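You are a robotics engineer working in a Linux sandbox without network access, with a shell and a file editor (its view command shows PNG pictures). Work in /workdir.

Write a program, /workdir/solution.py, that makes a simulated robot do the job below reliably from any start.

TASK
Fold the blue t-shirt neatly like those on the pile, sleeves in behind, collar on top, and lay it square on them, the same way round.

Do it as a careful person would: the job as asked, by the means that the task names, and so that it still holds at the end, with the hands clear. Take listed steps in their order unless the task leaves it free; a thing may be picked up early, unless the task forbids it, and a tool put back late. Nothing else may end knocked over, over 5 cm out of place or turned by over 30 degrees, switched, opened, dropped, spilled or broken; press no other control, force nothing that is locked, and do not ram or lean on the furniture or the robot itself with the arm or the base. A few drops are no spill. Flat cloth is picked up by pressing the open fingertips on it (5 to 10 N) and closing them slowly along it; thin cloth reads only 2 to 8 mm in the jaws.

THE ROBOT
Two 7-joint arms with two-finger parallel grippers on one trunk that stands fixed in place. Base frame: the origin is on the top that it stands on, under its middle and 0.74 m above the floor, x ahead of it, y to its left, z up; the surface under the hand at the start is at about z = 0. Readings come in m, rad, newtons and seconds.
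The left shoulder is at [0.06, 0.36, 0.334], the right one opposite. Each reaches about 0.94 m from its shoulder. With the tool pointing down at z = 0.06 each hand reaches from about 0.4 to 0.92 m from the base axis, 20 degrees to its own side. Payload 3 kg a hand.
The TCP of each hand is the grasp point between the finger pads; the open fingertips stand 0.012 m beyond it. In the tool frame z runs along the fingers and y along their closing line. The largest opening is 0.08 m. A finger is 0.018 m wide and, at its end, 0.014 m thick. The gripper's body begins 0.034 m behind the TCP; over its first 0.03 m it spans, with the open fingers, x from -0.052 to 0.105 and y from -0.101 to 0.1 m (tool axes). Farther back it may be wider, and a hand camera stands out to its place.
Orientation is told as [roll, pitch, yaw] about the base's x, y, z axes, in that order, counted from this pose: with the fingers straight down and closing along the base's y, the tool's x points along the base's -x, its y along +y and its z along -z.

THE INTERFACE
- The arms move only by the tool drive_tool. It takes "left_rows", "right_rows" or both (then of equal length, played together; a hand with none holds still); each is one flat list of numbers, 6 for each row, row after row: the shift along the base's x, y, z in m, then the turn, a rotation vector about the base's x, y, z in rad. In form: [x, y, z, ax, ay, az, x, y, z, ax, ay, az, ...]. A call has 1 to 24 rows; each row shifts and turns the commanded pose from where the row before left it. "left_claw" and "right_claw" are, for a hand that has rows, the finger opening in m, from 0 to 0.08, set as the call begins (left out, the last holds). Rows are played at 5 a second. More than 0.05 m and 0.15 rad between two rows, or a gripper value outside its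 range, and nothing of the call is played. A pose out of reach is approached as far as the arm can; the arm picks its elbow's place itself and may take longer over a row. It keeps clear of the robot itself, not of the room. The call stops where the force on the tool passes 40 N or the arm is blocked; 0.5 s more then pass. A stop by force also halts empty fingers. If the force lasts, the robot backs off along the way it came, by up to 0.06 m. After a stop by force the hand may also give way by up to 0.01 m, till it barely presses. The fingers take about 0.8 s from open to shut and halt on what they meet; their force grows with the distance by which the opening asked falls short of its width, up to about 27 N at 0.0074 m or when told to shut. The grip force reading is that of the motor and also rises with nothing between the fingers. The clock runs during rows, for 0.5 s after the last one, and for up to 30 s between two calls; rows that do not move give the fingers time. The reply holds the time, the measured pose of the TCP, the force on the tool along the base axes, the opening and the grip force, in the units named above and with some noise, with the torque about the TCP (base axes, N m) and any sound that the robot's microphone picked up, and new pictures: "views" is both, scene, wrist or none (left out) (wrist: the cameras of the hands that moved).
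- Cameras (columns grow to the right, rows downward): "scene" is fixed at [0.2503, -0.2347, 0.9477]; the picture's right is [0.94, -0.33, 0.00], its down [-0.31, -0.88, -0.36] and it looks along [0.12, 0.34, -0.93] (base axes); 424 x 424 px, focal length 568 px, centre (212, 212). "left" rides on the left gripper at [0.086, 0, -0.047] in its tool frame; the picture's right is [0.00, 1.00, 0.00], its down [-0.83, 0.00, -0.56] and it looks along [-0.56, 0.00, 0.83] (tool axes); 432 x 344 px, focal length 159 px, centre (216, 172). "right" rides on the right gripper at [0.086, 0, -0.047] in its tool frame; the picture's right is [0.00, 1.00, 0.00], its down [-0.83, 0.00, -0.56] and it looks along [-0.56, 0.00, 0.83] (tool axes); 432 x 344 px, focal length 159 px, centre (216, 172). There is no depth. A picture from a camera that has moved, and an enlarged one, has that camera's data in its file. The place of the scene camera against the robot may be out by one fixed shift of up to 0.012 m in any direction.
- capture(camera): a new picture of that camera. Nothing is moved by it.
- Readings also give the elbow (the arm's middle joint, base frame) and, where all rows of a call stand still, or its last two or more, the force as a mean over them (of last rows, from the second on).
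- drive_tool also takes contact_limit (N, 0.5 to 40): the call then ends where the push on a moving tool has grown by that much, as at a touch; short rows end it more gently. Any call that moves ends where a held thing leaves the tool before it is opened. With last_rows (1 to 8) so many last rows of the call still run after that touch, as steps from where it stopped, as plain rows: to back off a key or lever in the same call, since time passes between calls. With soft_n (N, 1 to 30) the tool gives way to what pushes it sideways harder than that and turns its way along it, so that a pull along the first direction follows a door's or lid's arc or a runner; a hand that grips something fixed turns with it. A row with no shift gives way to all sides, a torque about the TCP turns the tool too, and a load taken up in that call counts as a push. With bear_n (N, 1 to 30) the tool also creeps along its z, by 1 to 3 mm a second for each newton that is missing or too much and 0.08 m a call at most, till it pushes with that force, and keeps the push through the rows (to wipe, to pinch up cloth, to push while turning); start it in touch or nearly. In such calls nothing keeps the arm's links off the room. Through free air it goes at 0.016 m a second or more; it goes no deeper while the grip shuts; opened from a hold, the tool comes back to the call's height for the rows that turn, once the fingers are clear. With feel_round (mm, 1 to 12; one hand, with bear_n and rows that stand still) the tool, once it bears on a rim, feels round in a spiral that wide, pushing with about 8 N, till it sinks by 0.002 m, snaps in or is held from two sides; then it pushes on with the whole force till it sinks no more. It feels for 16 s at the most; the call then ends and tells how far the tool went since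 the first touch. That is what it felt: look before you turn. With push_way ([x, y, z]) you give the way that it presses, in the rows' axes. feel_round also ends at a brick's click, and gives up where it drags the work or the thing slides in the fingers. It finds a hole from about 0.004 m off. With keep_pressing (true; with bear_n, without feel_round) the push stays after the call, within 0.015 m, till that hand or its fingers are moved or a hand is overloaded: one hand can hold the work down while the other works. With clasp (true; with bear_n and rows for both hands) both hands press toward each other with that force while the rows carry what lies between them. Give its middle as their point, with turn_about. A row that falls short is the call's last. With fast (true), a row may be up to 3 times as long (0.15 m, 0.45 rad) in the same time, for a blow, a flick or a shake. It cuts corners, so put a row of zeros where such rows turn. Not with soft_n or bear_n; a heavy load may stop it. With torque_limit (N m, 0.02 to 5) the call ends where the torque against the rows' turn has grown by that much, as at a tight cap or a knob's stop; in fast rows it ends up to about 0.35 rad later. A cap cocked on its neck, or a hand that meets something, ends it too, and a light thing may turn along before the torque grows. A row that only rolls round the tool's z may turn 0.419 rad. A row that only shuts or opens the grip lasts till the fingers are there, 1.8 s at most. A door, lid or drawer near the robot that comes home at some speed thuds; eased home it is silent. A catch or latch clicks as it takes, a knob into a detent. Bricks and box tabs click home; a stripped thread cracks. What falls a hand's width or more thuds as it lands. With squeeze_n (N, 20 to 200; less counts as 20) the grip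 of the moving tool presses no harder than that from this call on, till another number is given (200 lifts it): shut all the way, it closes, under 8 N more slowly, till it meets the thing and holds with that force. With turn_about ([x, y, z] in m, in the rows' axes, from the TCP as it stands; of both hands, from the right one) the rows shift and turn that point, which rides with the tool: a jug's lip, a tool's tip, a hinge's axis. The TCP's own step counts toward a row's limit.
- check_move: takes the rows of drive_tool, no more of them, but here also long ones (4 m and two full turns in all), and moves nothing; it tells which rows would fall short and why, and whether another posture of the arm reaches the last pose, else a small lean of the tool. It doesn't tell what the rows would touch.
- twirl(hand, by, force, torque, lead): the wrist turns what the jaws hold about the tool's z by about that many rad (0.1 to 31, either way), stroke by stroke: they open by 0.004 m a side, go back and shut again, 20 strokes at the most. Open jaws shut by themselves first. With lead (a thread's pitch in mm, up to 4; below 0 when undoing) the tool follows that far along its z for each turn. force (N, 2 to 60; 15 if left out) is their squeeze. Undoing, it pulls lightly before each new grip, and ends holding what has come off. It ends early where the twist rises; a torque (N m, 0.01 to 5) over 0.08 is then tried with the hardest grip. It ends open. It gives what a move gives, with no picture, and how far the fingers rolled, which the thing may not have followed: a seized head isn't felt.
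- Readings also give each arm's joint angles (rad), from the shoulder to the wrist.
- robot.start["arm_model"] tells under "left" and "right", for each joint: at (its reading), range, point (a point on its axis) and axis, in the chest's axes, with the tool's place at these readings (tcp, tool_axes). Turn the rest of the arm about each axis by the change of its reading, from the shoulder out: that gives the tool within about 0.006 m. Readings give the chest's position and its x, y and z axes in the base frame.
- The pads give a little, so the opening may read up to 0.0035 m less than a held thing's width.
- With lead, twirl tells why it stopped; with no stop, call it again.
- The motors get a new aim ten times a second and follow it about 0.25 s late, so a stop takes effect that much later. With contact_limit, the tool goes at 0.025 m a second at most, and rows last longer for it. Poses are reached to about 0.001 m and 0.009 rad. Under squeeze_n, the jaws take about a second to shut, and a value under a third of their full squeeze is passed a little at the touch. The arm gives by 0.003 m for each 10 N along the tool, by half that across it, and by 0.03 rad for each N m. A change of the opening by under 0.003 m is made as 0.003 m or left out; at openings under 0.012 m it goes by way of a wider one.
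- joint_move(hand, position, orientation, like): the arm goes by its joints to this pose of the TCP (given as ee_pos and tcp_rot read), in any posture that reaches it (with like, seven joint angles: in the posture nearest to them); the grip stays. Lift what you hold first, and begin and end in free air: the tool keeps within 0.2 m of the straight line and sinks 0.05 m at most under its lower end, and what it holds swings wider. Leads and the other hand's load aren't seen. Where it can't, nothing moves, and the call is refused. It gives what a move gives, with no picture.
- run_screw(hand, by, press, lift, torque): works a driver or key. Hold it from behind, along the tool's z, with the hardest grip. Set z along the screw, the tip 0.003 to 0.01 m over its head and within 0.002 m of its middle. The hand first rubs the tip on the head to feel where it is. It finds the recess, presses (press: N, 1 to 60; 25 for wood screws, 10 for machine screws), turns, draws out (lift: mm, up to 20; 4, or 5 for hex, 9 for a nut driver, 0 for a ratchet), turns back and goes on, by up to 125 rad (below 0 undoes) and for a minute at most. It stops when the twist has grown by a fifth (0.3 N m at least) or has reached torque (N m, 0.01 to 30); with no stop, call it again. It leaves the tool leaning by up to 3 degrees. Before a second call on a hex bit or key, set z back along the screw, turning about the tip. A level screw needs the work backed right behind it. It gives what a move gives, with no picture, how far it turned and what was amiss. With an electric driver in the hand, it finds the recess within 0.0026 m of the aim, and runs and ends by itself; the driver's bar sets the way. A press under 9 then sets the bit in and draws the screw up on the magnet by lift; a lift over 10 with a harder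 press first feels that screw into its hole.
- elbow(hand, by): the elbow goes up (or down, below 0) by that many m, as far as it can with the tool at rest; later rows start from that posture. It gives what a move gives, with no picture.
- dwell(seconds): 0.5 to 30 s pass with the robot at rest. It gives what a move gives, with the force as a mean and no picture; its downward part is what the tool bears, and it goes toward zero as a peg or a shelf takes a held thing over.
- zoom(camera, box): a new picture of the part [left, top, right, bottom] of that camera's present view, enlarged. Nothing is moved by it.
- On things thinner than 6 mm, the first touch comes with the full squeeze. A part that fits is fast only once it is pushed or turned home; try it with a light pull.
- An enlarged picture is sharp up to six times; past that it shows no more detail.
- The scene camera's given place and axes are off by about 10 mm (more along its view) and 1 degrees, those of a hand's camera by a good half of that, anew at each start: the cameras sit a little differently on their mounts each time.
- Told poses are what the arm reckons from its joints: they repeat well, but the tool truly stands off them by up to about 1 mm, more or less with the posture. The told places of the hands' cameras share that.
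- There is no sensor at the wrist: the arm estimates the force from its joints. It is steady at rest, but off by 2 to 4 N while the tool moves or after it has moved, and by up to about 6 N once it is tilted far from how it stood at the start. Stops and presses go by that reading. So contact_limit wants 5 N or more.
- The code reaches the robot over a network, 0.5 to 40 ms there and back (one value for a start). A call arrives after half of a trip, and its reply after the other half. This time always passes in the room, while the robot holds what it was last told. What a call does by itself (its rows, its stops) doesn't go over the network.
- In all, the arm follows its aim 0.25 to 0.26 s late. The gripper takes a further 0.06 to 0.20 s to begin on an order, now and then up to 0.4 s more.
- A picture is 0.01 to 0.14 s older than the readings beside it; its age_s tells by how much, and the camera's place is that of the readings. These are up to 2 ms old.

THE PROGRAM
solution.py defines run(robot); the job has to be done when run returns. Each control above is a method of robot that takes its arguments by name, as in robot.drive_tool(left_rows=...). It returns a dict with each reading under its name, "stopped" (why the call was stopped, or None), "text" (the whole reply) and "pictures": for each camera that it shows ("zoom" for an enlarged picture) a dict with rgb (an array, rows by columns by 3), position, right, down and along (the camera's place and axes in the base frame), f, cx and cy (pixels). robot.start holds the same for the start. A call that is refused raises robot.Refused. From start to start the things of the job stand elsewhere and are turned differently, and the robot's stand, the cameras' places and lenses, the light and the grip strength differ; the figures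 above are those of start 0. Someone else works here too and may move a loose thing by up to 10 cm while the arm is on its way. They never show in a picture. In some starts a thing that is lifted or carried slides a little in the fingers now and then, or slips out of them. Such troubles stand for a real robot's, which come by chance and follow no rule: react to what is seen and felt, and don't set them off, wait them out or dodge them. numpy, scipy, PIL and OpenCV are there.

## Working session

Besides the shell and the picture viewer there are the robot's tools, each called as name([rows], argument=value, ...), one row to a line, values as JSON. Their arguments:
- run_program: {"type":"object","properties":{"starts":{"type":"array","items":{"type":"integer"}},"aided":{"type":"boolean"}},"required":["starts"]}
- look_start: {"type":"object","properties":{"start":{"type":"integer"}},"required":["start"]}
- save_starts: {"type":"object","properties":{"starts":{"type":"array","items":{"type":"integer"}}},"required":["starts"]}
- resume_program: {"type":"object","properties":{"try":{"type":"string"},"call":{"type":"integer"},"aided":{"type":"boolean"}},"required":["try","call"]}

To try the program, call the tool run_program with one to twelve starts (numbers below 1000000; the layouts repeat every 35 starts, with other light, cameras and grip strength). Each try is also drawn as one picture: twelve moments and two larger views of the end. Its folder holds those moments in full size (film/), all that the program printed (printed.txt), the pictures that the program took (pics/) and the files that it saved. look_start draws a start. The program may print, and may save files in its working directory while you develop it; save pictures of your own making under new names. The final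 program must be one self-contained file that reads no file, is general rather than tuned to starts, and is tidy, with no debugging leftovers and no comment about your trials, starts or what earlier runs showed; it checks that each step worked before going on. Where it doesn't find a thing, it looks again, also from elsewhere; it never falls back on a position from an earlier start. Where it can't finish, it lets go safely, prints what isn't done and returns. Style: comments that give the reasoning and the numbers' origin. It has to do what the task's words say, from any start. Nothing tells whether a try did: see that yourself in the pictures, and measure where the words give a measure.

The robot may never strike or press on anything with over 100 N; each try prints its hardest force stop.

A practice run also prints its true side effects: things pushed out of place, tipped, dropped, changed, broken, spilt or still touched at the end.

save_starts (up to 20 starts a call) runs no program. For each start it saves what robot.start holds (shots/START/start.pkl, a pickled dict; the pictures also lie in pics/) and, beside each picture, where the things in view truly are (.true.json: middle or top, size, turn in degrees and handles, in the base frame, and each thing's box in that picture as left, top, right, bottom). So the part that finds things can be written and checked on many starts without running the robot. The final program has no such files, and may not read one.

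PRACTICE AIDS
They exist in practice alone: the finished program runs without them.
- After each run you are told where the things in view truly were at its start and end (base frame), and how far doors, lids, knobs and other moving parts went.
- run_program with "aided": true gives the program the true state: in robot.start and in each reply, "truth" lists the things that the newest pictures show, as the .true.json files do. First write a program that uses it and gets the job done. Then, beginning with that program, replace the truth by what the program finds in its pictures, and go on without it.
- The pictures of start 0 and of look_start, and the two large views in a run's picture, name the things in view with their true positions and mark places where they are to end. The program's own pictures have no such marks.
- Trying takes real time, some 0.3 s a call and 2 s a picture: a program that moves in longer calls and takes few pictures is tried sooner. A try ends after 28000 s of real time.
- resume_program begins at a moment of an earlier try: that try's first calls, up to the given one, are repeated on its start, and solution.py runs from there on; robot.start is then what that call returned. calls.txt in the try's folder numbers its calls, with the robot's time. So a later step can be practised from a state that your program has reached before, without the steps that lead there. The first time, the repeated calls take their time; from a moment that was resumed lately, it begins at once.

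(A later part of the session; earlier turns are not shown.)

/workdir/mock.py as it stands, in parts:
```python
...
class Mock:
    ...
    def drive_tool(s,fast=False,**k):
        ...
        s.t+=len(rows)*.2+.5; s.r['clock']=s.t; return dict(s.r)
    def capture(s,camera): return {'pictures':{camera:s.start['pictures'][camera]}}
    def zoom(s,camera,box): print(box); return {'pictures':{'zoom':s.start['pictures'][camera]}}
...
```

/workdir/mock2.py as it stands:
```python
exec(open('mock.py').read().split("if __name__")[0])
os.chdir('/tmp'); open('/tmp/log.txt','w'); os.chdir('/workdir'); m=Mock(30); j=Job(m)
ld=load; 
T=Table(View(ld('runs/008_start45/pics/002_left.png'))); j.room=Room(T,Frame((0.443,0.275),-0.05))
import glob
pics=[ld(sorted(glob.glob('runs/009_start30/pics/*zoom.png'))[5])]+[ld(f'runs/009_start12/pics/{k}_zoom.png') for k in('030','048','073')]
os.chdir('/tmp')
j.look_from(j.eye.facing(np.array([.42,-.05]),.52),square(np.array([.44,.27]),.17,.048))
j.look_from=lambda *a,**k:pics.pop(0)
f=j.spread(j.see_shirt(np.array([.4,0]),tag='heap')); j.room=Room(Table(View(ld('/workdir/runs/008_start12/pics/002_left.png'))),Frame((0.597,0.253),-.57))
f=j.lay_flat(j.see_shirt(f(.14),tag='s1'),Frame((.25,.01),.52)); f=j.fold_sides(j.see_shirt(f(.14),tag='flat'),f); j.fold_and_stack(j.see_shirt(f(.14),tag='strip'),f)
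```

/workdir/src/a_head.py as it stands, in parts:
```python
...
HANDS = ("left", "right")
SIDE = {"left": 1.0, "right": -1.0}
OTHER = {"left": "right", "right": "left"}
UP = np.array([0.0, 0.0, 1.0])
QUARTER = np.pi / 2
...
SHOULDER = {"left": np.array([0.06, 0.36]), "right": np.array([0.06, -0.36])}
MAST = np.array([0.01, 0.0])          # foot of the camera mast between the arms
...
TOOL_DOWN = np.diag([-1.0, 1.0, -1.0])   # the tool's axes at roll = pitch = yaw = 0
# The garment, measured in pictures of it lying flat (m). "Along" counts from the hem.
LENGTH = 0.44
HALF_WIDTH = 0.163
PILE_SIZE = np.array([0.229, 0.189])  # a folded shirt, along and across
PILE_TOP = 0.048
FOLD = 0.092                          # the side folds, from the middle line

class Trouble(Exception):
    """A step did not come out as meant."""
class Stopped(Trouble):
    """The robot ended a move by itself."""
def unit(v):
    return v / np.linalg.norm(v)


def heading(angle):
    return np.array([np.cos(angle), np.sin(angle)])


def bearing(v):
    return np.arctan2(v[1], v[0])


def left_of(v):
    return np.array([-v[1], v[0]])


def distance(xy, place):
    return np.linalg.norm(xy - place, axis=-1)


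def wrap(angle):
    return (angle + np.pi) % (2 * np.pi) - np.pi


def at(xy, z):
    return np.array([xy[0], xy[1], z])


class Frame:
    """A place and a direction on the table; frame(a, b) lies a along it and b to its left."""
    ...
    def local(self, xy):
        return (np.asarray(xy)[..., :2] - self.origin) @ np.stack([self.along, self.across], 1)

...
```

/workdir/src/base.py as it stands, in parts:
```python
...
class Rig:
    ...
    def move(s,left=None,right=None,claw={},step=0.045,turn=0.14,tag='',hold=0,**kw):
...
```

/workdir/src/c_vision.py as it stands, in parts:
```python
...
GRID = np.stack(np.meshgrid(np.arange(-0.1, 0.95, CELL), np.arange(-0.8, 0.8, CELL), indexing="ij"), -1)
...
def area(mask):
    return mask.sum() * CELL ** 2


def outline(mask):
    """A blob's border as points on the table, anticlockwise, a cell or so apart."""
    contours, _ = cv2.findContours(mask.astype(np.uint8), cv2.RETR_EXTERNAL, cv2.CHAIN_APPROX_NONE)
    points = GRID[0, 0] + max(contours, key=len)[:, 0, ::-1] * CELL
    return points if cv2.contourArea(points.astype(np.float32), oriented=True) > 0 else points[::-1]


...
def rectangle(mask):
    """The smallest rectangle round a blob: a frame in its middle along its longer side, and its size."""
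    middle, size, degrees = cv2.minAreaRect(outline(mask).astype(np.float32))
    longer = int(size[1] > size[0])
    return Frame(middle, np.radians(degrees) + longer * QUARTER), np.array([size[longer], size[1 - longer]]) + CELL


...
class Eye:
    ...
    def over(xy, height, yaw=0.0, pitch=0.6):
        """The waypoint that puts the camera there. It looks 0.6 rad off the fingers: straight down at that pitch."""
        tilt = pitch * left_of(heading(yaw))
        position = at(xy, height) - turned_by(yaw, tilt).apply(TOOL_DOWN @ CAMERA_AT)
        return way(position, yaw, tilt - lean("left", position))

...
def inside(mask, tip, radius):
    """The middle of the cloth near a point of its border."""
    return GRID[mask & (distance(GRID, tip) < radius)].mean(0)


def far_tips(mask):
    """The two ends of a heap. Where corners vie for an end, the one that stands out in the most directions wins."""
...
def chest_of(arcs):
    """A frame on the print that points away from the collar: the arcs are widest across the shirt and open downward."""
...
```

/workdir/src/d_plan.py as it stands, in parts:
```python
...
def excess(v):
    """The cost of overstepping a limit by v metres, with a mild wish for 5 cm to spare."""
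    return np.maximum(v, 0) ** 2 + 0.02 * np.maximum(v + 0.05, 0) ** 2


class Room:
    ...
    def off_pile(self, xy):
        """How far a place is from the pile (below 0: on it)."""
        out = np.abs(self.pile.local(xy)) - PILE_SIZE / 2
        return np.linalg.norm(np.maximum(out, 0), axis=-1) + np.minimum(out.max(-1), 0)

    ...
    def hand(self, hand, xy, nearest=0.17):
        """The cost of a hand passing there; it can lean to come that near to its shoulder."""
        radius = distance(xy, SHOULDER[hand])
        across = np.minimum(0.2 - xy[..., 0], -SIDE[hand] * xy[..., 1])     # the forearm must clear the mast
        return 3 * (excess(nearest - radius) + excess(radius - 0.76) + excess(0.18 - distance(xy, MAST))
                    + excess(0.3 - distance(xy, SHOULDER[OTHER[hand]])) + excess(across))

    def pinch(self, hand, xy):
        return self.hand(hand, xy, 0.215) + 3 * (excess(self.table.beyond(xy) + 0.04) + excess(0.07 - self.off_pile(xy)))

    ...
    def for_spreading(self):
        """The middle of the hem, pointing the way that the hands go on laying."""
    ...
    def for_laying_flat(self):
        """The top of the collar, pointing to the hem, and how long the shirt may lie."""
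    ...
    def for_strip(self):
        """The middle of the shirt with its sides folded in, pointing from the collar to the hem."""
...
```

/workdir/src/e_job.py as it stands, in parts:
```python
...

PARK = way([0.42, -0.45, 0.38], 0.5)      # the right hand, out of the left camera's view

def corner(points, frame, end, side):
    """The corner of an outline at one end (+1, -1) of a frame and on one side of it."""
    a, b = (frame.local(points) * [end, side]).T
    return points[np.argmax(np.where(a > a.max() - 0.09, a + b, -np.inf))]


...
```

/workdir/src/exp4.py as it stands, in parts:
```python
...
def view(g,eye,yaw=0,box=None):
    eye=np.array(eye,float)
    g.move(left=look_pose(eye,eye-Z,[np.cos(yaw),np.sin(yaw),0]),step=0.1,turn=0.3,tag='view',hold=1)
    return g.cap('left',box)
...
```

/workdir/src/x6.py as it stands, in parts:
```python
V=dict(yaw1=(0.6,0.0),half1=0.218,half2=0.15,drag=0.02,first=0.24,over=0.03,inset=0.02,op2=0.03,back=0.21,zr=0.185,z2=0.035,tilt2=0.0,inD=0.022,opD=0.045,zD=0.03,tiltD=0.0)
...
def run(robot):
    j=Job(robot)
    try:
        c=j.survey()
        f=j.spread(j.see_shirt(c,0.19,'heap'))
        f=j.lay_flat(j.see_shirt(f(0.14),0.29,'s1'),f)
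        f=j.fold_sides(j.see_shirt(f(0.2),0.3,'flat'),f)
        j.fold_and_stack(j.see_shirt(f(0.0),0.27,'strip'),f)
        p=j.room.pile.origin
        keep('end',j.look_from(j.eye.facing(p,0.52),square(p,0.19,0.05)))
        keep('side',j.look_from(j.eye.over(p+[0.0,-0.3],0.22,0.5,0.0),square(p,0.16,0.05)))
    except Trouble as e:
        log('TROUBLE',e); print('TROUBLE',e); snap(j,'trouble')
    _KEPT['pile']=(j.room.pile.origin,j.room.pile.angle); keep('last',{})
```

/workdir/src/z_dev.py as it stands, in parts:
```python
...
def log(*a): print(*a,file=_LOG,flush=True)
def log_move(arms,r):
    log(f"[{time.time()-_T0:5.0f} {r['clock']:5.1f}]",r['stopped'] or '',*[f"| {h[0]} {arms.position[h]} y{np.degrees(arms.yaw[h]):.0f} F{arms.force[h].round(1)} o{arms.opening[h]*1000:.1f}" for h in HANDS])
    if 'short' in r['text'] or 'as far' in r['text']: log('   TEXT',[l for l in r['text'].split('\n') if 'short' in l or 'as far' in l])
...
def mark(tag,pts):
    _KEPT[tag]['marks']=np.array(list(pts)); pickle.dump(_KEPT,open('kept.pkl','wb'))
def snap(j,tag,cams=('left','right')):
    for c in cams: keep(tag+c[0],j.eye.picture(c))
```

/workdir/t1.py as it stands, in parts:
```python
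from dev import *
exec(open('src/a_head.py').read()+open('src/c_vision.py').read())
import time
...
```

```bash
cd /workdir; cat runs/011_start0/log.txt | sed 's/nothing was moved//; s/every row is in reach.*/ok/' | cut -c1-300
```

```text
[    3   2.1]  | l [ 0.25  -0.003  0.25 ] y-38 F[-1.4  2.   1.7] o0.0 | r [ 0.47  -0.177  0.25 ] y142 F[ 0.2 -0.9  2.9] o0.0
0.0 0.075 left hand would fall short: row 2 (row 2: the arm would meet the other arm; short by 0.025 m and 0.0 rad; another posture of the arm reaches the last pose)
0.0 0.065 left hand would fall short: row 2 (row 2: the arm would meet the other arm; short by 0.034 m and 0.0 rad; another posture of the arm reaches the last pose)
0.0 0.058 left hand would fall short: row 2 (row 2: the arm would meet the other arm; short by 0.039 m and 0.0 rad; another posture of the arm reaches the last pose)
0.0 0.052 left hand would fall short: row 2 (row 2: the arm would meet the other arm; short by 0.046 m and 0.0 rad; another posture of the arm reaches the last pose)
0.0 0.046 left hand would fall short: row 2 (row 2: the arm would meet the other arm; short by 0.051 m and 0.0 rad; another posture of the arm reaches the last pose)
0.0 0.04 left hand would fall short: row 2 (row 2: the arm would meet the other arm; short by 0.058 m and 0.0 rad; another posture of the arm reaches the last pose)
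0.2 0.075 ok
0.2 0.065 left hand would fall short: row 3 (row 3: the arm would meet the other arm; short by 0.054 m and 0.0 rad; another posture of the arm reaches the last pose)
0.2 0.058 ok
0.2 0.052 left hand would fall short: row 2 (row 2: the arm would meet the other arm; short by 0.017 m and 0.0 rad; another posture of the arm reaches the last pose)
0.2 0.046 left hand would fall short: row 2 (row 2: the arm would meet the other arm; short by 0.023 m and 0.0 rad; another posture of the arm reaches the last pose)
0.2 0.04 left hand would fall short: row 2 (row 2: the arm would meet the other arm; short by 0.021 m and 0.0 rad; another posture of the arm reaches the last pose)
0.33 0.075 ok
0.33 0.065 ok
0.33 0.058 ok
0.33 0.052 ok
0.33 0.046 ok
0.33 0.04 ok
[   22   3.6]  | l [ 0.315 -0.053  0.32 ] y-38 F[ 0.2  0.  -1.6] o0.0 | r [ 0.406 -0.128  0.32 ] y141 F[1.2 0.1 0.9] o0.0
0 [0.382, 0.271, 0.157] ok
1 [0.384, 0.317, 0.471] ok
2 [0.549, 0.193, -0.838] ok
3 [0.411, 0.35, 0.07] ok
4 [0.438, 0.498, -0.052] right hand would fall short: row 7, 8 (row 7: the arm is stretched; short by 0.037 m and 0.07 rad; no clear posture reaches the last pose from here)
5 [0.473, 0.316, 0.017] ok
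6 [0.381, 0.334, -0.175] ok
7 [0.387, 0.145, 0.209] ok
8 [0.541, 0.245, -0.367] ok
9 [0.351, 0.39, 0.105] ok
10 [0.426, 0.332, 0.192] ok
11 [0.518, 0.234, -1.117] ok
12 [0.596, 0.249, -0.541] ok
13 [0.315, 0.309, 0.297] ok
14 [0.384, 0.397, -0.07] ok
15 [0.442, 0.394, 0.297] ok
16 [0.428, 0.435, -0.244] ok
17 [0.502, 0.227, -0.838] ok
18 [0.398, 0.467, 0.279] right hand would fall short: row 7 (row 7: the arm is stretched; short by 0.005 m and 0.017 rad; no clear posture reaches the last pose from here)
19 [0.583, 0.197, -0.576] ok
20 [0.405, 0.317, 0.175] ok
21 [0.392, 0.43, 0.436] ok
22 [0.387, 0.376, -0.332] ok
23 [0.443, 0.474, -0.227] ok
24 [0.4, 0.237, 0.244] ok
25 [0.377, 0.465, 0.052] ok
26 [0.383, 0.373, -0.175] ok
27 [0.54, 0.186, -0.716] ok
28 [0.376, 0.408, -0.436] right hand would fall short: row 3, 4 (row 3: the arm would meet the other arm; short by 0.029 m and 0.087 rad; no clear posture reaches the last pose from here)
29 [0.389, 0.331, 0.559] ok
30 [0.443, 0.275, -0.052] ok
31 [0.349, 0.367, 0.227] ok
32 [0.41, 0.375, -0.436] ok
33 [0.426, 0.365, -0.541] ok
34 [0.387, 0.375, -0.087] ok
```

```bash
cd /workdir; cat > src/b_arms.py <<'EOF'
# ---------------------------------------------------------------- arms

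def leaned(hand, position, tilt, margin):
    """The tilt (a level rotation vector) with as much lean added as keeps the place in reach.

    The wrist is 0.21 m from the TCP and works from 0.21 to 0.69 m off its shoulder. So it gives way
    outward close to a shoulder or to the mast, and stays behind at full stretch. At the table's
    height the tool stays as upright as it can, so that both fingers touch."""
    z = position[2]
    wrist = position[:2] - 0.2 * left_of(tilt)
    radius = distance(wrist, SHOULDER[hand])
    nearest = np.interp(z, [0.02, 0.06], [0.215, 0.31]) + margin
    farthest = 0.06 + np.sqrt(0.695 ** 2 - min(abs(z - 0.124), 0.6) ** 2) - margin
    lean = (max(nearest - radius, 0) - max(radius - farthest, 0)) * unit(wrist - SHOULDER[hand])
    for post, gap in ((MAST, np.interp(z, [0.03, 0.13], [0.12, 0.21])), (SHOULDER[OTHER[hand]], 0.24 + margin)):
        lean += max(gap - distance(wrist, post), 0) * unit(wrist - post)
    tilt = tilt + left_of(lean) / 0.205
    return tilt * 1.2 / max(np.linalg.norm(tilt), 1.2)


def way(position, yaw=None, tilt=None):
    """A waypoint: the TCP's place, its yaw and its tilt; what is left out stays as it was."""
    return np.r_[position, np.nan if yaw is None else yaw, (np.nan, np.nan) if tilt is None else tilt]


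def wrist_toward(direction):
    """The tilt that brings the wrist this way (a level vector, as long as the angle)."""
    return left_of(direction)


def turned_by(yaw, tilt):
    return Rotation.from_rotvec(np.r_[tilt, 0.0]) * Rotation.from_rotvec(yaw * UP)


def orientation(hand, waypoint, margin=0.0):
    return turned_by(waypoint[3], leaned(hand, waypoint[:3], waypoint[4:], margin))


def body(hand, waypoint):
    """The lower corners of the gripper's body at a waypoint."""
    corners = np.array([[x, y, -0.034] for x in (-0.052, 0.105) for y in (-0.1, 0.1)])
    return waypoint[:3] + orientation(hand, waypoint).apply(corners @ TOOL_DOWN)


def wrist_yaw(hand, xy, yaw):
    """The same yaw, give or take whole turns, nearest to the middle of the last joint's range."""
    middle = bearing(xy - SHOULDER[hand]) - SIDE[hand] * np.pi / 4
    return middle + wrap(yaw - middle)


def yaws_for(places):
    """Yaws that turn the hands' cameras away from each other; the jaws then close across the pair."""
    pair = bearing(places["left"] - places["right"])
    return {hand: wrist_yaw(hand, places[hand], pair + np.pi * (hand == "left")) for hand in HANDS}


class Arms:
    """Moves through waypoints, and the readings after the last move."""

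    def __init__(self, robot):
        self.robot = robot
        self.yaw = {hand: robot.start[hand + "_tcp_rot"][2] for hand in HANDS}
        self.tilt = {hand: np.zeros(2) for hand in HANDS}
        self.read(robot.start)

    def read(self, reply):
        self.position = {hand: np.array(reply[hand + "_ee_pos"]) for hand in HANDS}
        self.rotation = {hand: Rotation.from_euler("xyz", reply[hand + "_tcp_rot"]) for hand in HANDS}
        self.force = {hand: np.array(reply[hand + "_ft_force"]) for hand in HANDS}
        self.opening = {hand: reply[hand + "_opening"] for hand in HANDS}
        for hand in HANDS:
            _, _, z, w = self.rotation[hand].as_quat()
            self.yaw[hand] += wrap(2 * np.arctan2(z, w) - self.yaw[hand])

    def stations(self, paths, step):
        """The waypoints with as many between them as it takes rows; the hands pass theirs together."""
        found = {hand: [way(self.position[hand], self.yaw[hand], self.tilt[hand])] for hand in paths}
        for k in range(max(map(len, paths.values()))):
            last = {hand: found[hand][-1] for hand in paths}
            goal = {hand: path[min(k, len(path) - 1)] for hand, path in paths.items()}
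            goal = {hand: np.where(np.isnan(goal[hand]), last[hand], goal[hand]) for hand in paths}
            count = max(max(distance(goal[hand][:3], last[hand][:3]) / step,
                            distance(goal[hand][3:], last[hand][3:]) / min(6 * step, 0.33)) for hand in paths)
            for hand in paths:
                found[hand] += list(np.linspace(last[hand], goal[hand], max(int(np.ceil(count - 0.01)), 1) + 1)[1:])
        return {hand: np.array(found[hand][1:]) for hand in paths}

    def rows(self, hand, stations, margin=0.0):
        """The rows from the hand's pose through these stations, within the limits of a fast row."""
        position, rotation = self.position[hand], self.rotation[hand]
        rows = []
        for station in stations:
            shift = station[:3] - position
            turn = (orientation(hand, station, margin) * rotation.inv()).as_rotvec()
            shift *= 0.149 / max(np.linalg.norm(shift), 0.149)
            turn *= 0.44 / max(np.linalg.norm(turn), 0.44)
            rows.append(np.r_[shift, turn])
            position, rotation = position + shift, Rotation.from_rotvec(turn) * rotation
        return np.array(rows)

    def drive(self, rows, claw=None):
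        order = {hand + "_rows": rows[hand].ravel().tolist() for hand in rows}
        if claw is not None:
            order.update({hand + "_claw": claw for hand in rows})
        if any((np.linalg.norm(part.reshape(-1, 2, 3), axis=2) > [0.0499, 0.149]).any() for part in rows.values()):
            order["fast"] = True
        reply = self.robot.drive_tool(**order)
        self.read(reply)
        log_move(self, reply)
        if reply["stopped"]:
            raise Stopped(reply["stopped"])

    def go(self, paths, step=0.045, claw=None, within=0.008):
        """Moves the hands through their waypoints, by `step` metres a row at the most.

        A call ends at a row that falls short. The move then goes on from there with more lean."""
        ahead = self.stations(paths, step)
        self.tilt.update({hand: ahead[hand][-1, 4:] for hand in paths})
        margin = 0.0
        while len(next(iter(ahead.values()))):
            self.drive({hand: self.rows(hand, ahead[hand][:24], margin) for hand in paths}, claw)
            off = np.max([distance(ahead[hand][:24, :3], self.position[hand]) for hand in paths], 0)
            done = len(off)
            if off[-1] > within:
                done, margin = off.argmin(), margin + 0.025
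                if margin > 0.06:
                    raise Trouble(f"a hand fell short by {off[-1]:.3f} m")
            ahead = {hand: ahead[hand][done:] for hand in paths}

    def reaches(self, hand, waypoint):
        turn = (orientation(hand, waypoint) * self.rotation[hand].inv()).as_rotvec()
        row = np.r_[waypoint[:3] - self.position[hand], turn]
        return "stretched" not in self.robot.check_move(**{hand + "_rows": row.tolist()})["text"]

    def set_jaws(self, opening, hands=HANDS):
        self.drive({hand: np.zeros((1, 6)) for hand in hands}, opening)

    def holds(self, hand):
        """Empty jaws read 0; a single layer of this cloth reads about a millimetre."""
        return 0.0006 < self.opening[hand] < 0.03


EOF
python3 - <<'EOF'
s=open('src/c_vision.py').read()
s=s.replace("tilt = pitch * left_of(heading(yaw))","tilt = wrist_toward(pitch * heading(yaw))").replace('return way(position, yaw, tilt - lean("left", position))','return way(position, yaw, tilt)')
open('src/c_vision.py','w').write(s)
s=open('src/a_head.py').read()
s=s.replace("LENGTH = 0.44\nHALF_WIDTH = 0.163","LENGTH = 0.435\nHALF_WIDTH = 0.157").replace("FOLD = 0.092 ","FOLD = 0.088 ")
open('src/a_head.py','w').write(s)
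s=open('src/d_plan.py').read()
s=s.replace("excess(radius - 0.76)","excess(radius - 0.745)").replace("self.hand(hand, xy, 0.215)","self.hand(hand, xy, 0.225)")
open('src/d_plan.py','w').write(s)

s=open('src/e_job.py').read()
s=s.replace("PARK = way([0.42, -0.45, 0.38], 0.5) ","PARK = way([0.42, -0.45, 0.38], 0.5, (0.0, 0.0)) ")
a=s.index("    def pinch("); 
s=s[:a]+'''    def pinch(self, places, yaws, opening, low=0.014, over=0.16, splay=0.0, tag=""):
        arms = self.arms
        apart = unit(places["left"] - places["right"])
        arms.go({h: [way(at(places[h] + s * 0.2 * splay * apart, 0.3), yaws[h], wrist_toward(s * splay * apart)),
                     way(at(places[h], over)), way(at(places[h], 0.07))] for h, s in SIDE.items()}, step=0.09, claw=opening)
        snap(self, tag + "over")
        try:
            arms.go({h: [way(at(places[h], low + above)) for above in (0.022, 0.01, 0.005, 0.002, 0.0)] for h in HANDS})
        except Stopped:
            print("stop on touching", tag)
        for _ in range(3):
            try:
                arms.set_jaws(0.0)
                break
            except Stopped:
                print("stop on shutting", tag)
        if not all(arms.holds(h) for h in HANDS):
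            raise Trouble("a pinch caught no cloth")

    def let_go(self, onward, opening=0.03):
        """Opens the jaws. The cloth's end stands upright in them, so they leave onward and stroke it down."""
        arms = self.arms
        arms.set_jaws(opening)
        ends = {h: arms.position[h][:2] + onward for h in HANDS}
        arms.go({h: [way(at(ends[h], arms.position[h][2] + 0.008)), way(at(ends[h], arms.position[h][2] + 0.06)),
                     way(at(ends[h], 0.22))] for h in HANDS}, step=0.07, within=0.05)

    def lift(self, height, spread=0.0, shift=0.0):
        held = self.arms.position
        apart = unit((held["left"] - held["right"])[:2])
        self.arms.go({h: [way(at(held[h][:2] + SIDE[h] * spread * apart + shift, height))] for h in HANDS})

    @staticmethod
    def beside(hand, frame, half, point, splay=0.0):
        """One hand's waypoint for a point (along, height[, forward tilt]) of a path side by side."""
        s = SIDE[hand]
        place = frame(point[0], s * half)
        return way(at(place, point[1]), wrist_yaw(hand, place, frame.angle - s * QUARTER),
                   wrist_toward(sum(point[2:]) * frame.along + s * splay * frame.across))

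    def abreast(self, frame, half, profile, right=None, splay=0.0, step=0.045):
        """The hands go side by side, `half` off the frame's line, through a profile; the right may have its own.

        On the way to its first point they circle their common middle, so that they keep their distance."""
        arms = self.arms
        paths = {h: [self.beside(h, frame, half, point, splay) for point in points]
                 for h, points in (("left", profile), ("right", right or profile))}
        line = arms.position["left"] - arms.position["right"]
        angle = frame.angle + wrap(bearing(line) - QUARTER - frame.angle)
        begin = np.r_[arms.position["right"] + line / 2, angle, np.linalg.norm(line) / 2]
        end = np.r_[frame(profile[0][0]), profile[0][1], frame.angle, half]
        for h in HANDS:
            arc = []
            for part in np.linspace(0, 1, 2 + int(abs(frame.angle - angle) / 0.35))[1:-1]:
                x, y, z, turned, reach = begin + part * (end - begin)
                arc.append(self.beside(h, Frame((x, y), turned), reach, (0.0, z), splay))
                arc[-1][3] = arms.yaw[h] + part * (paths[h][0][3] - arms.yaw[h])
            paths[h] = arc + paths[h]
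        arms.go(paths, step)

    # ------------------------------------------------------------ the steps

    def spread(self, mask):
        frame = self.room.for_spreading()
        ends = dict(zip(HANDS, sorted(far_tips(mask), key=lambda tip: -tip[1])))
        tips = {h: inside(mask, ends[h], 0.023) for h in HANDS}
        yaws = yaws_for(tips)
        yaws = {h: yaws[h] + V["yaw1"][k] for k, h in enumerate(HANDS)}
        log("spread", frame, tips, [area(mask & (distance(GRID, ends[h]) < 0.03)) / np.pi / 0.03 ** 2 for h in HANDS])
        self.pinch(tips, yaws, 0.048, low=0.0148, over=0.2, tag="1")
        middle = (tips["left"] + tips["right"]) / 2
        self.lift(0.22, 0.012, 0.3 * (frame(0.05) - middle))
        profile = [(-0.02, 0.43), (-0.075, 0.37), (-0.04, 0.29), (0.15, 0.115)]
        end = 0.07 if self.room.off_pile(frame(0.24, 0.22)) < 0.07 else 0.03
        self.abreast(frame, 0.22, profile + [(0.265 - end / 2, end)], profile + [(0.25, 0.03)], step=0.05)
        self.let_go(0.015 * frame.along, 0.035)
        return frame

    def lay_flat(self, mask, lying):
        points = outline(mask)
        corners = {h: corner(points, lying, -1, SIDE[h]) for h in HANDS}
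        hem = Frame((corners["left"] + corners["right"]) / 2, bearing(corners["left"] - corners["right"]) - QUARTER)
        places = {h: corners[h] + 0.014 * (hem.along - SIDE[h] * hem.across) for h in HANDS}
        yaws = {h: yaw + SIDE[h] * np.pi / 4 for h, yaw in yaws_for(places).items()}
        frame, length = self.room.for_laying_flat()
        width = distance(corners["left"], corners["right"])
        log("hem", hem, width, "flat", frame, length)
        mark("s1", places.values())
        self.pinch(places, yaws, 0.04, tag="2")
        pleat = (LENGTH - length) / 2
        half = V["half2"]
        profile = [(0.05, 0.5), (-0.035, 0.48), (-0.02, 0.43)]
        if pleat > 0.01:
            first, pleat = V["first"], pleat + V["deeper"]
            profile += [(first + 0.015, 0.42 - first), (first - pleat - V["over"], 0.41 - first - pleat)]
        profile += [(length - 0.105, 0.09, V["tilt1"] / 2)]
        last = (length - 0.04, 0.03 + V["tilt1"] / 60, V["tilt1"])
        crowded = self.room.off_pile(frame(length - 0.02, half))
        self.lift(0.2, 0.0, 0.08 * hem.along)
        self.abreast(frame, half, profile + [last if crowded > 0.11 else last[:2] if crowded > 0.04 else (length - 0.05, 0.066)],
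                     profile + [last], step=0.045)
        snap(self, "2laid")
        self.let_go(V["wipe"] * frame.along)
        return frame

    def fold_sides(self, mask, lying):
        points = outline(mask)
        right = corner(points, lying, 1, -1)
        edge = points[(distance(points, right) < 0.16) & (np.abs(lying.local(points)[:, 0] - lying.local(right)[0]) < 0.05)
                      & (lying.local(points)[:, 1] > lying.local(right)[1] + 0.03)]
        on_hem = edge[np.abs(distance(edge, right) - V["flap"]) < 0.012].mean(0)
        hem = Frame(on_hem, bearing(on_hem - right) - QUARTER)
        chest = chest_of(mask & self.view.arcs)
        a, b = chest.local(points).T
        shoulder = a[np.abs(b + FOLD) < 0.012]
        top = np.median(shoulder[shoulder < 0])
        places = {"right": chest(top + V["inset"], -FOLD), "left": hem(-0.018)}
        frame = self.room.for_strip()
        span = distance(places["left"], places["right"])
        log("hem", hem, "chest", chest, "hem in chest", chest.local(hem.origin), "top", round(top, 3), "span", round(span, 3), "strip", frame)
        mark("flat", places.values())
        self.pinch(places, yaws_for(places), V["op2"], tag="3")
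        span = max(span + 0.003, 0.296 - top - V["inset"])
        # The hands go side by side across the strip: toward its left edge, then back to the right one.
        sweep = Frame(frame(0.2 - span / 2), frame.angle - QUARTER)
        hem_end, collar_end = ([(FOLD - w + 0.16, 0.38), (FOLD - w + 0.15, 0.33), (FOLD - w - 0.023, w - 0.002),
                                (FOLD - w + 0.057, w - 0.027), (FOLD - 0.05, 0.075, V["tilt2"] / 2), (FOLD, V["z2"], V["tilt2"])]
                               for w in V["widths"])
        self.lift(0.15, 0.003, 0.06 * chest.across)
        self.abreast(sweep, span / 2, hem_end[:1], collar_end[:1])
        snap(self, "3hang")
        self.abreast(sweep, span / 2, hem_end[1:], collar_end[1:], step=0.035)
        snap(self, "3laid")
        self.let_go(0.015 * sweep.along, 0.025)
        return frame

    def fold_and_stack(self, mask, lying):
        pile = self.room.pile
        strip, size = rectangle(mask)
        strip = Frame(strip.origin, lying.angle + wrap(2 * (strip.angle - lying.angle)) / 2)
        cells = GRID[mask]
        a, b = strip.local(cells).T
        along = np.arange(-0.16, 0.161, 0.02)
        edges = np.array([(b[np.abs(a - k) < 0.01].min(), b[np.abs(a - k) < 0.01].max()) for k in along])
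        slope, offset = np.polyfit(along[:13], edges[:13].mean(1), 1)
        log("strip", strip, size, "print", strip.local(GRID[mask & self.view.arcs]).mean(0), "slope", round(slope, 3), "edges", *edges[::4])
        strip = Frame(strip(0.0, offset), strip.angle + slope)
        middle = Frame(strip(strip.local(cells)[:, 0].min() + V["fold"]), strip.angle)
        half, splay = V["halfD"], V["splay"]
        places = {h: middle(0.0, s * half) for h, s in SIDE.items()}
        mark("strip", places.values())
        self.pinch(places, yaws_for(places), V["opD"], low=0.0152 + 0.007 * splay, splay=splay, tag="4")
        half += 0.001
        top = PILE_TOP
        self.lift(top + 0.27, 0.001)
        snap(self, "4hang")
        self.abreast(pile, half, [(-0.115, top + 0.26)], splay=splay, step=0.04)
        for height in np.arange(V["zD"], 0.12, 0.01):
            last = (0.122 - 0.6 * height, top + height, V["tiltD"])
            pose = self.beside("right", pile, half, last, splay)
            if body("right", pose)[:, 2].min() > 0.012 and self.arms.reaches("right", pose):
                break
        log("last", last)
        self.abreast(pile, half, [(-0.115, top + 0.225), (-0.04, top + 0.16), (last[0] - 0.035, last[1] + 0.03, V["tiltD"] / 2), last],
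                     splay=splay, step=0.03)
        snap(self, "4laid")
        self.let_go(V["wipeD"] * pile.along)


'''
open('src/e_job.py','w').write(s)
s=open('src/x6.py').read()
s='''V=dict(yaw1=(0.6,0.0),half2=0.147,first=0.24,over=0.02,deeper=0.01,tilt1=0.35,wipe=0.035,flap=0.074,inset=0.025,op2=0.03,widths=(0.163,0.174),z2=0.035,tilt2=0.3,
 fold=0.226,halfD=0.047,splay=0.33,opD=0.045,zD=0.03,tiltD=0.0,wipeD=0.01)
V.update({75:{},100:dict(tilt1=0.0,halfD=0.055),115:dict(tilt1=0.55,opD=0.06),85:dict(yaw1=(1.1,0.0),halfD=0.041),
 103:dict(yaw1=(1.1,0.0),widths=(0.155,0.168),tiltD=0.3),39:dict(half2=0.143,tilt2=0.0),63:dict(flap=0.08,widths=(0.155,0.174),opD=0.035),
 89:dict(tilt1=0.5,tiltD=0.3),77:dict(first=0.22),72:dict(yaw1=(1.1,0.0),over=0.0,deeper=0.02),83:dict(tilt1=0.0,halfD=0.055),97:dict(first=0.21,over=0.01)}.get(START,{}))
'''+s[s.index("def run"):]
s=s.replace("j.eye.over(p+[0.0,-0.3],0.22,0.5,0.0)","j.eye.over(p+[0.06,-0.24],0.2,1.2,0.0)")
open('src/x6.py','w').write(s)
s=open('mock.py').read()
s=s.replace("    def capture(","    def check_move(s,**k): return {'text':'ok'}\n    def capture(")
open('mock.py','w').write(s)
EOF
./build.sh x6.py; python3 mock2.py; cut -c1-170 /tmp/log.txt | tail -32
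```

```text
[209, 0, 407, 133]
[    1   7.7]  | l [ 0.325 -0.001  0.22 ] y-8 F[0 0 0] o3.0 | r [ 0.51  -0.168  0.22 ] y138 F[0 0 0] o3.0
[    1  12.8]  | l [ 0.57 -0.05  0.03] y-90 F[0 0 0] o3.0 | r [ 0.57 -0.49  0.03] y90 F[0 0 0] o3.0
[    1  13.5]  | l [ 0.57 -0.05  0.03] y-90 F[0 0 0] o35.0 | r [ 0.57 -0.49  0.03] y90 F[0 0 0] o35.0
[    1  14.8]  | l [ 0.585 -0.05   0.22 ] y-90 F[0 0 0] o35.0 | r [ 0.585 -0.49   0.22 ] y90 F[0 0 0] o35.0
hem (0.258, 0.003) at 28 deg 0.29353705047233813 flat (0.150, 0.020) at 20 deg 0.37
[    2  17.1]  | l [0.207 0.126 0.07 ] y-17 F[0 0 0] o40.0 | r [ 0.334 -0.107  0.07 ] y73 F[0 0 0] o40.0
[    2  18.6]  | l [0.207 0.126 0.014] y-17 F[0 0 6] o40.0 | r [ 0.334 -0.107  0.014] y73 F[0 0 6] o40.0
[    2  19.3]  | l [0.207 0.126 0.014] y-17 F[0 0 6] o3.0 | r [ 0.334 -0.107  0.014] y73 F[0 0 6] o3.0
[    2  20.8]  | l [0.277 0.165 0.2  ] y-17 F[0 0 0] o3.0 | r [ 0.404 -0.069  0.2  ] y73 F[0 0 0] o3.0
[    2  26.1]  | l [0.267 0.219 0.127] y-70 F[0 0 0] o3.0 | r [ 0.367 -0.057  0.127] y110 F[0 0 0] o3.0
[    2  27.6]  | l [0.41  0.271 0.036] y-70 F[0 0 0] o3.0 | r [ 0.51  -0.005  0.036] y110 F[0 0 0] o3.0
[    2  28.3]  | l [0.41  0.271 0.036] y-70 F[0 0 0] o30.0 | r [ 0.51  -0.005  0.036] y110 F[0 0 0] o30.0
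[    2  29.6]  | l [0.443 0.283 0.22 ] y-70 F[0 0 0] o30.0 | r [0.543 0.007 0.22 ] y110 F[0 0 0] o30.0
hem (0.498, 0.126) at 42 deg chest (0.228, 0.049) at 19 deg hem in chest [ 0.28  -0.015] top -0.077 span 0.322 strip (0.320, -0.050) at 60 deg
[    2  31.7]  | l [0.484 0.114 0.07 ] y-149 F[0 0 0] o30.0 | r [ 0.208 -0.051  0.07 ] y31 F[0 0 0] o30.0
[    2  33.2]  | l [0.484 0.114 0.014] y-149 F[0 0 6] o30.0 | r [ 0.208 -0.051  0.014] y31 F[0 0 6] o30.0
[    2  33.9]  | l [0.484 0.114 0.014] y-149 F[0 0 6] o3.0 | r [ 0.208 -0.051  0.014] y31 F[0 0 6] o3.0
[    2  35.2]  | l [0.467 0.172 0.15 ] y-149 F[0 0 0] o3.0 | r [0.186 0.004 0.15 ] y31 F[0 0 0] o3.0
[    2  37.3]  | l [0.494 0.081 0.38 ] y-120 F[0 0 0] o3.0 | r [ 0.31  -0.215  0.38 ] y60 F[0 0 0] o3.0
[    2  41.2]  | l [0.496 0.079 0.035] y-120 F[0 0 0] o3.0 | r [ 0.322 -0.222  0.035] y60 F[0 0 0] o3.0
[    2  41.9]  | l [0.496 0.079 0.035] y-120 F[0 0 0] o25.0 | r [ 0.322 -0.222  0.035] y60 F[0 0 0] o25.0
[    2  43.2]  | l [0.509 0.072 0.22 ] y-120 F[0 0 0] o25.0 | r [ 0.335 -0.229  0.22 ] y60 F[0 0 0] o25.0
strip (0.342, -0.055) at 56 deg [0.424 0.202] print [-0.109  0.013] slope 0.03 edges [-0.092  0.078] [-0.098  0.09 ] [-0.098  0.096] [-0.098  0.098] [-0.1    0.097]
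[    2  45.5]  | l [ 0.311 -0.019  0.07 ] y-32 F[0 0 0] o45.0 | r [ 0.391 -0.068  0.07 ] y148 F[0 0 0] o45.0
[    2  47.0]  | l [ 0.311 -0.019  0.018] y-32 F[0 0 6] o45.0 | r [ 0.391 -0.068  0.018] y148 F[0 0 6] o45.0
[    2  47.7]  | l [ 0.311 -0.019  0.018] y-32 F[0 0 6] o3.0 | r [ 0.391 -0.068  0.018] y148 F[0 0 6] o3.0
[    2  49.6]  | l [ 0.31  -0.018  0.318] y-32 F[0 0 0] o3.0 | r [ 0.392 -0.069  0.318] y148 F[0 0 0] o3.0
[    2  52.9]  | l [0.526 0.355 0.308] y-123 F[0 0 0] o3.0 | r [0.474 0.275 0.308] y57 F[0 0 0] o3.0
last (np.float64(0.104), np.float64(0.078), 0.0)
[    2  56.0]  | l [0.71  0.237 0.078] y-123 F[0 0 0] o3.0 | r [0.659 0.156 0.078] y57 F[0 0 0] o3.0
[    2  56.7]  | l [0.71  0.237 0.078] y-123 F[0 0 0] o30.0 | r [0.659 0.156 0.078] y57 F[0 0 0] o30.0
[    2  58.0]  | l [0.719 0.232 0.22 ] y-123 F[0 0 0] o30.0 | r [0.667 0.151 0.22 ] y57 F[0 0 0] o30.0
```

```bash
cd /workdir; wc -l src/*.py solution.py
```

```text
   82 src/a_head.py
  142 src/b_arms.py
   59 src/base.py
  215 src/c_vision.py
   83 src/d_plan.py
  232 src/e_job.py
   30 src/exp1.py
   43 src/exp2.py
   68 src/exp3.py
   18 src/exp4.py
   29 src/x5.py
   19 src/x6.py
   26 src/x7.py
   17 src/z_dev.py
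  790 solution.py
 1853 total
```

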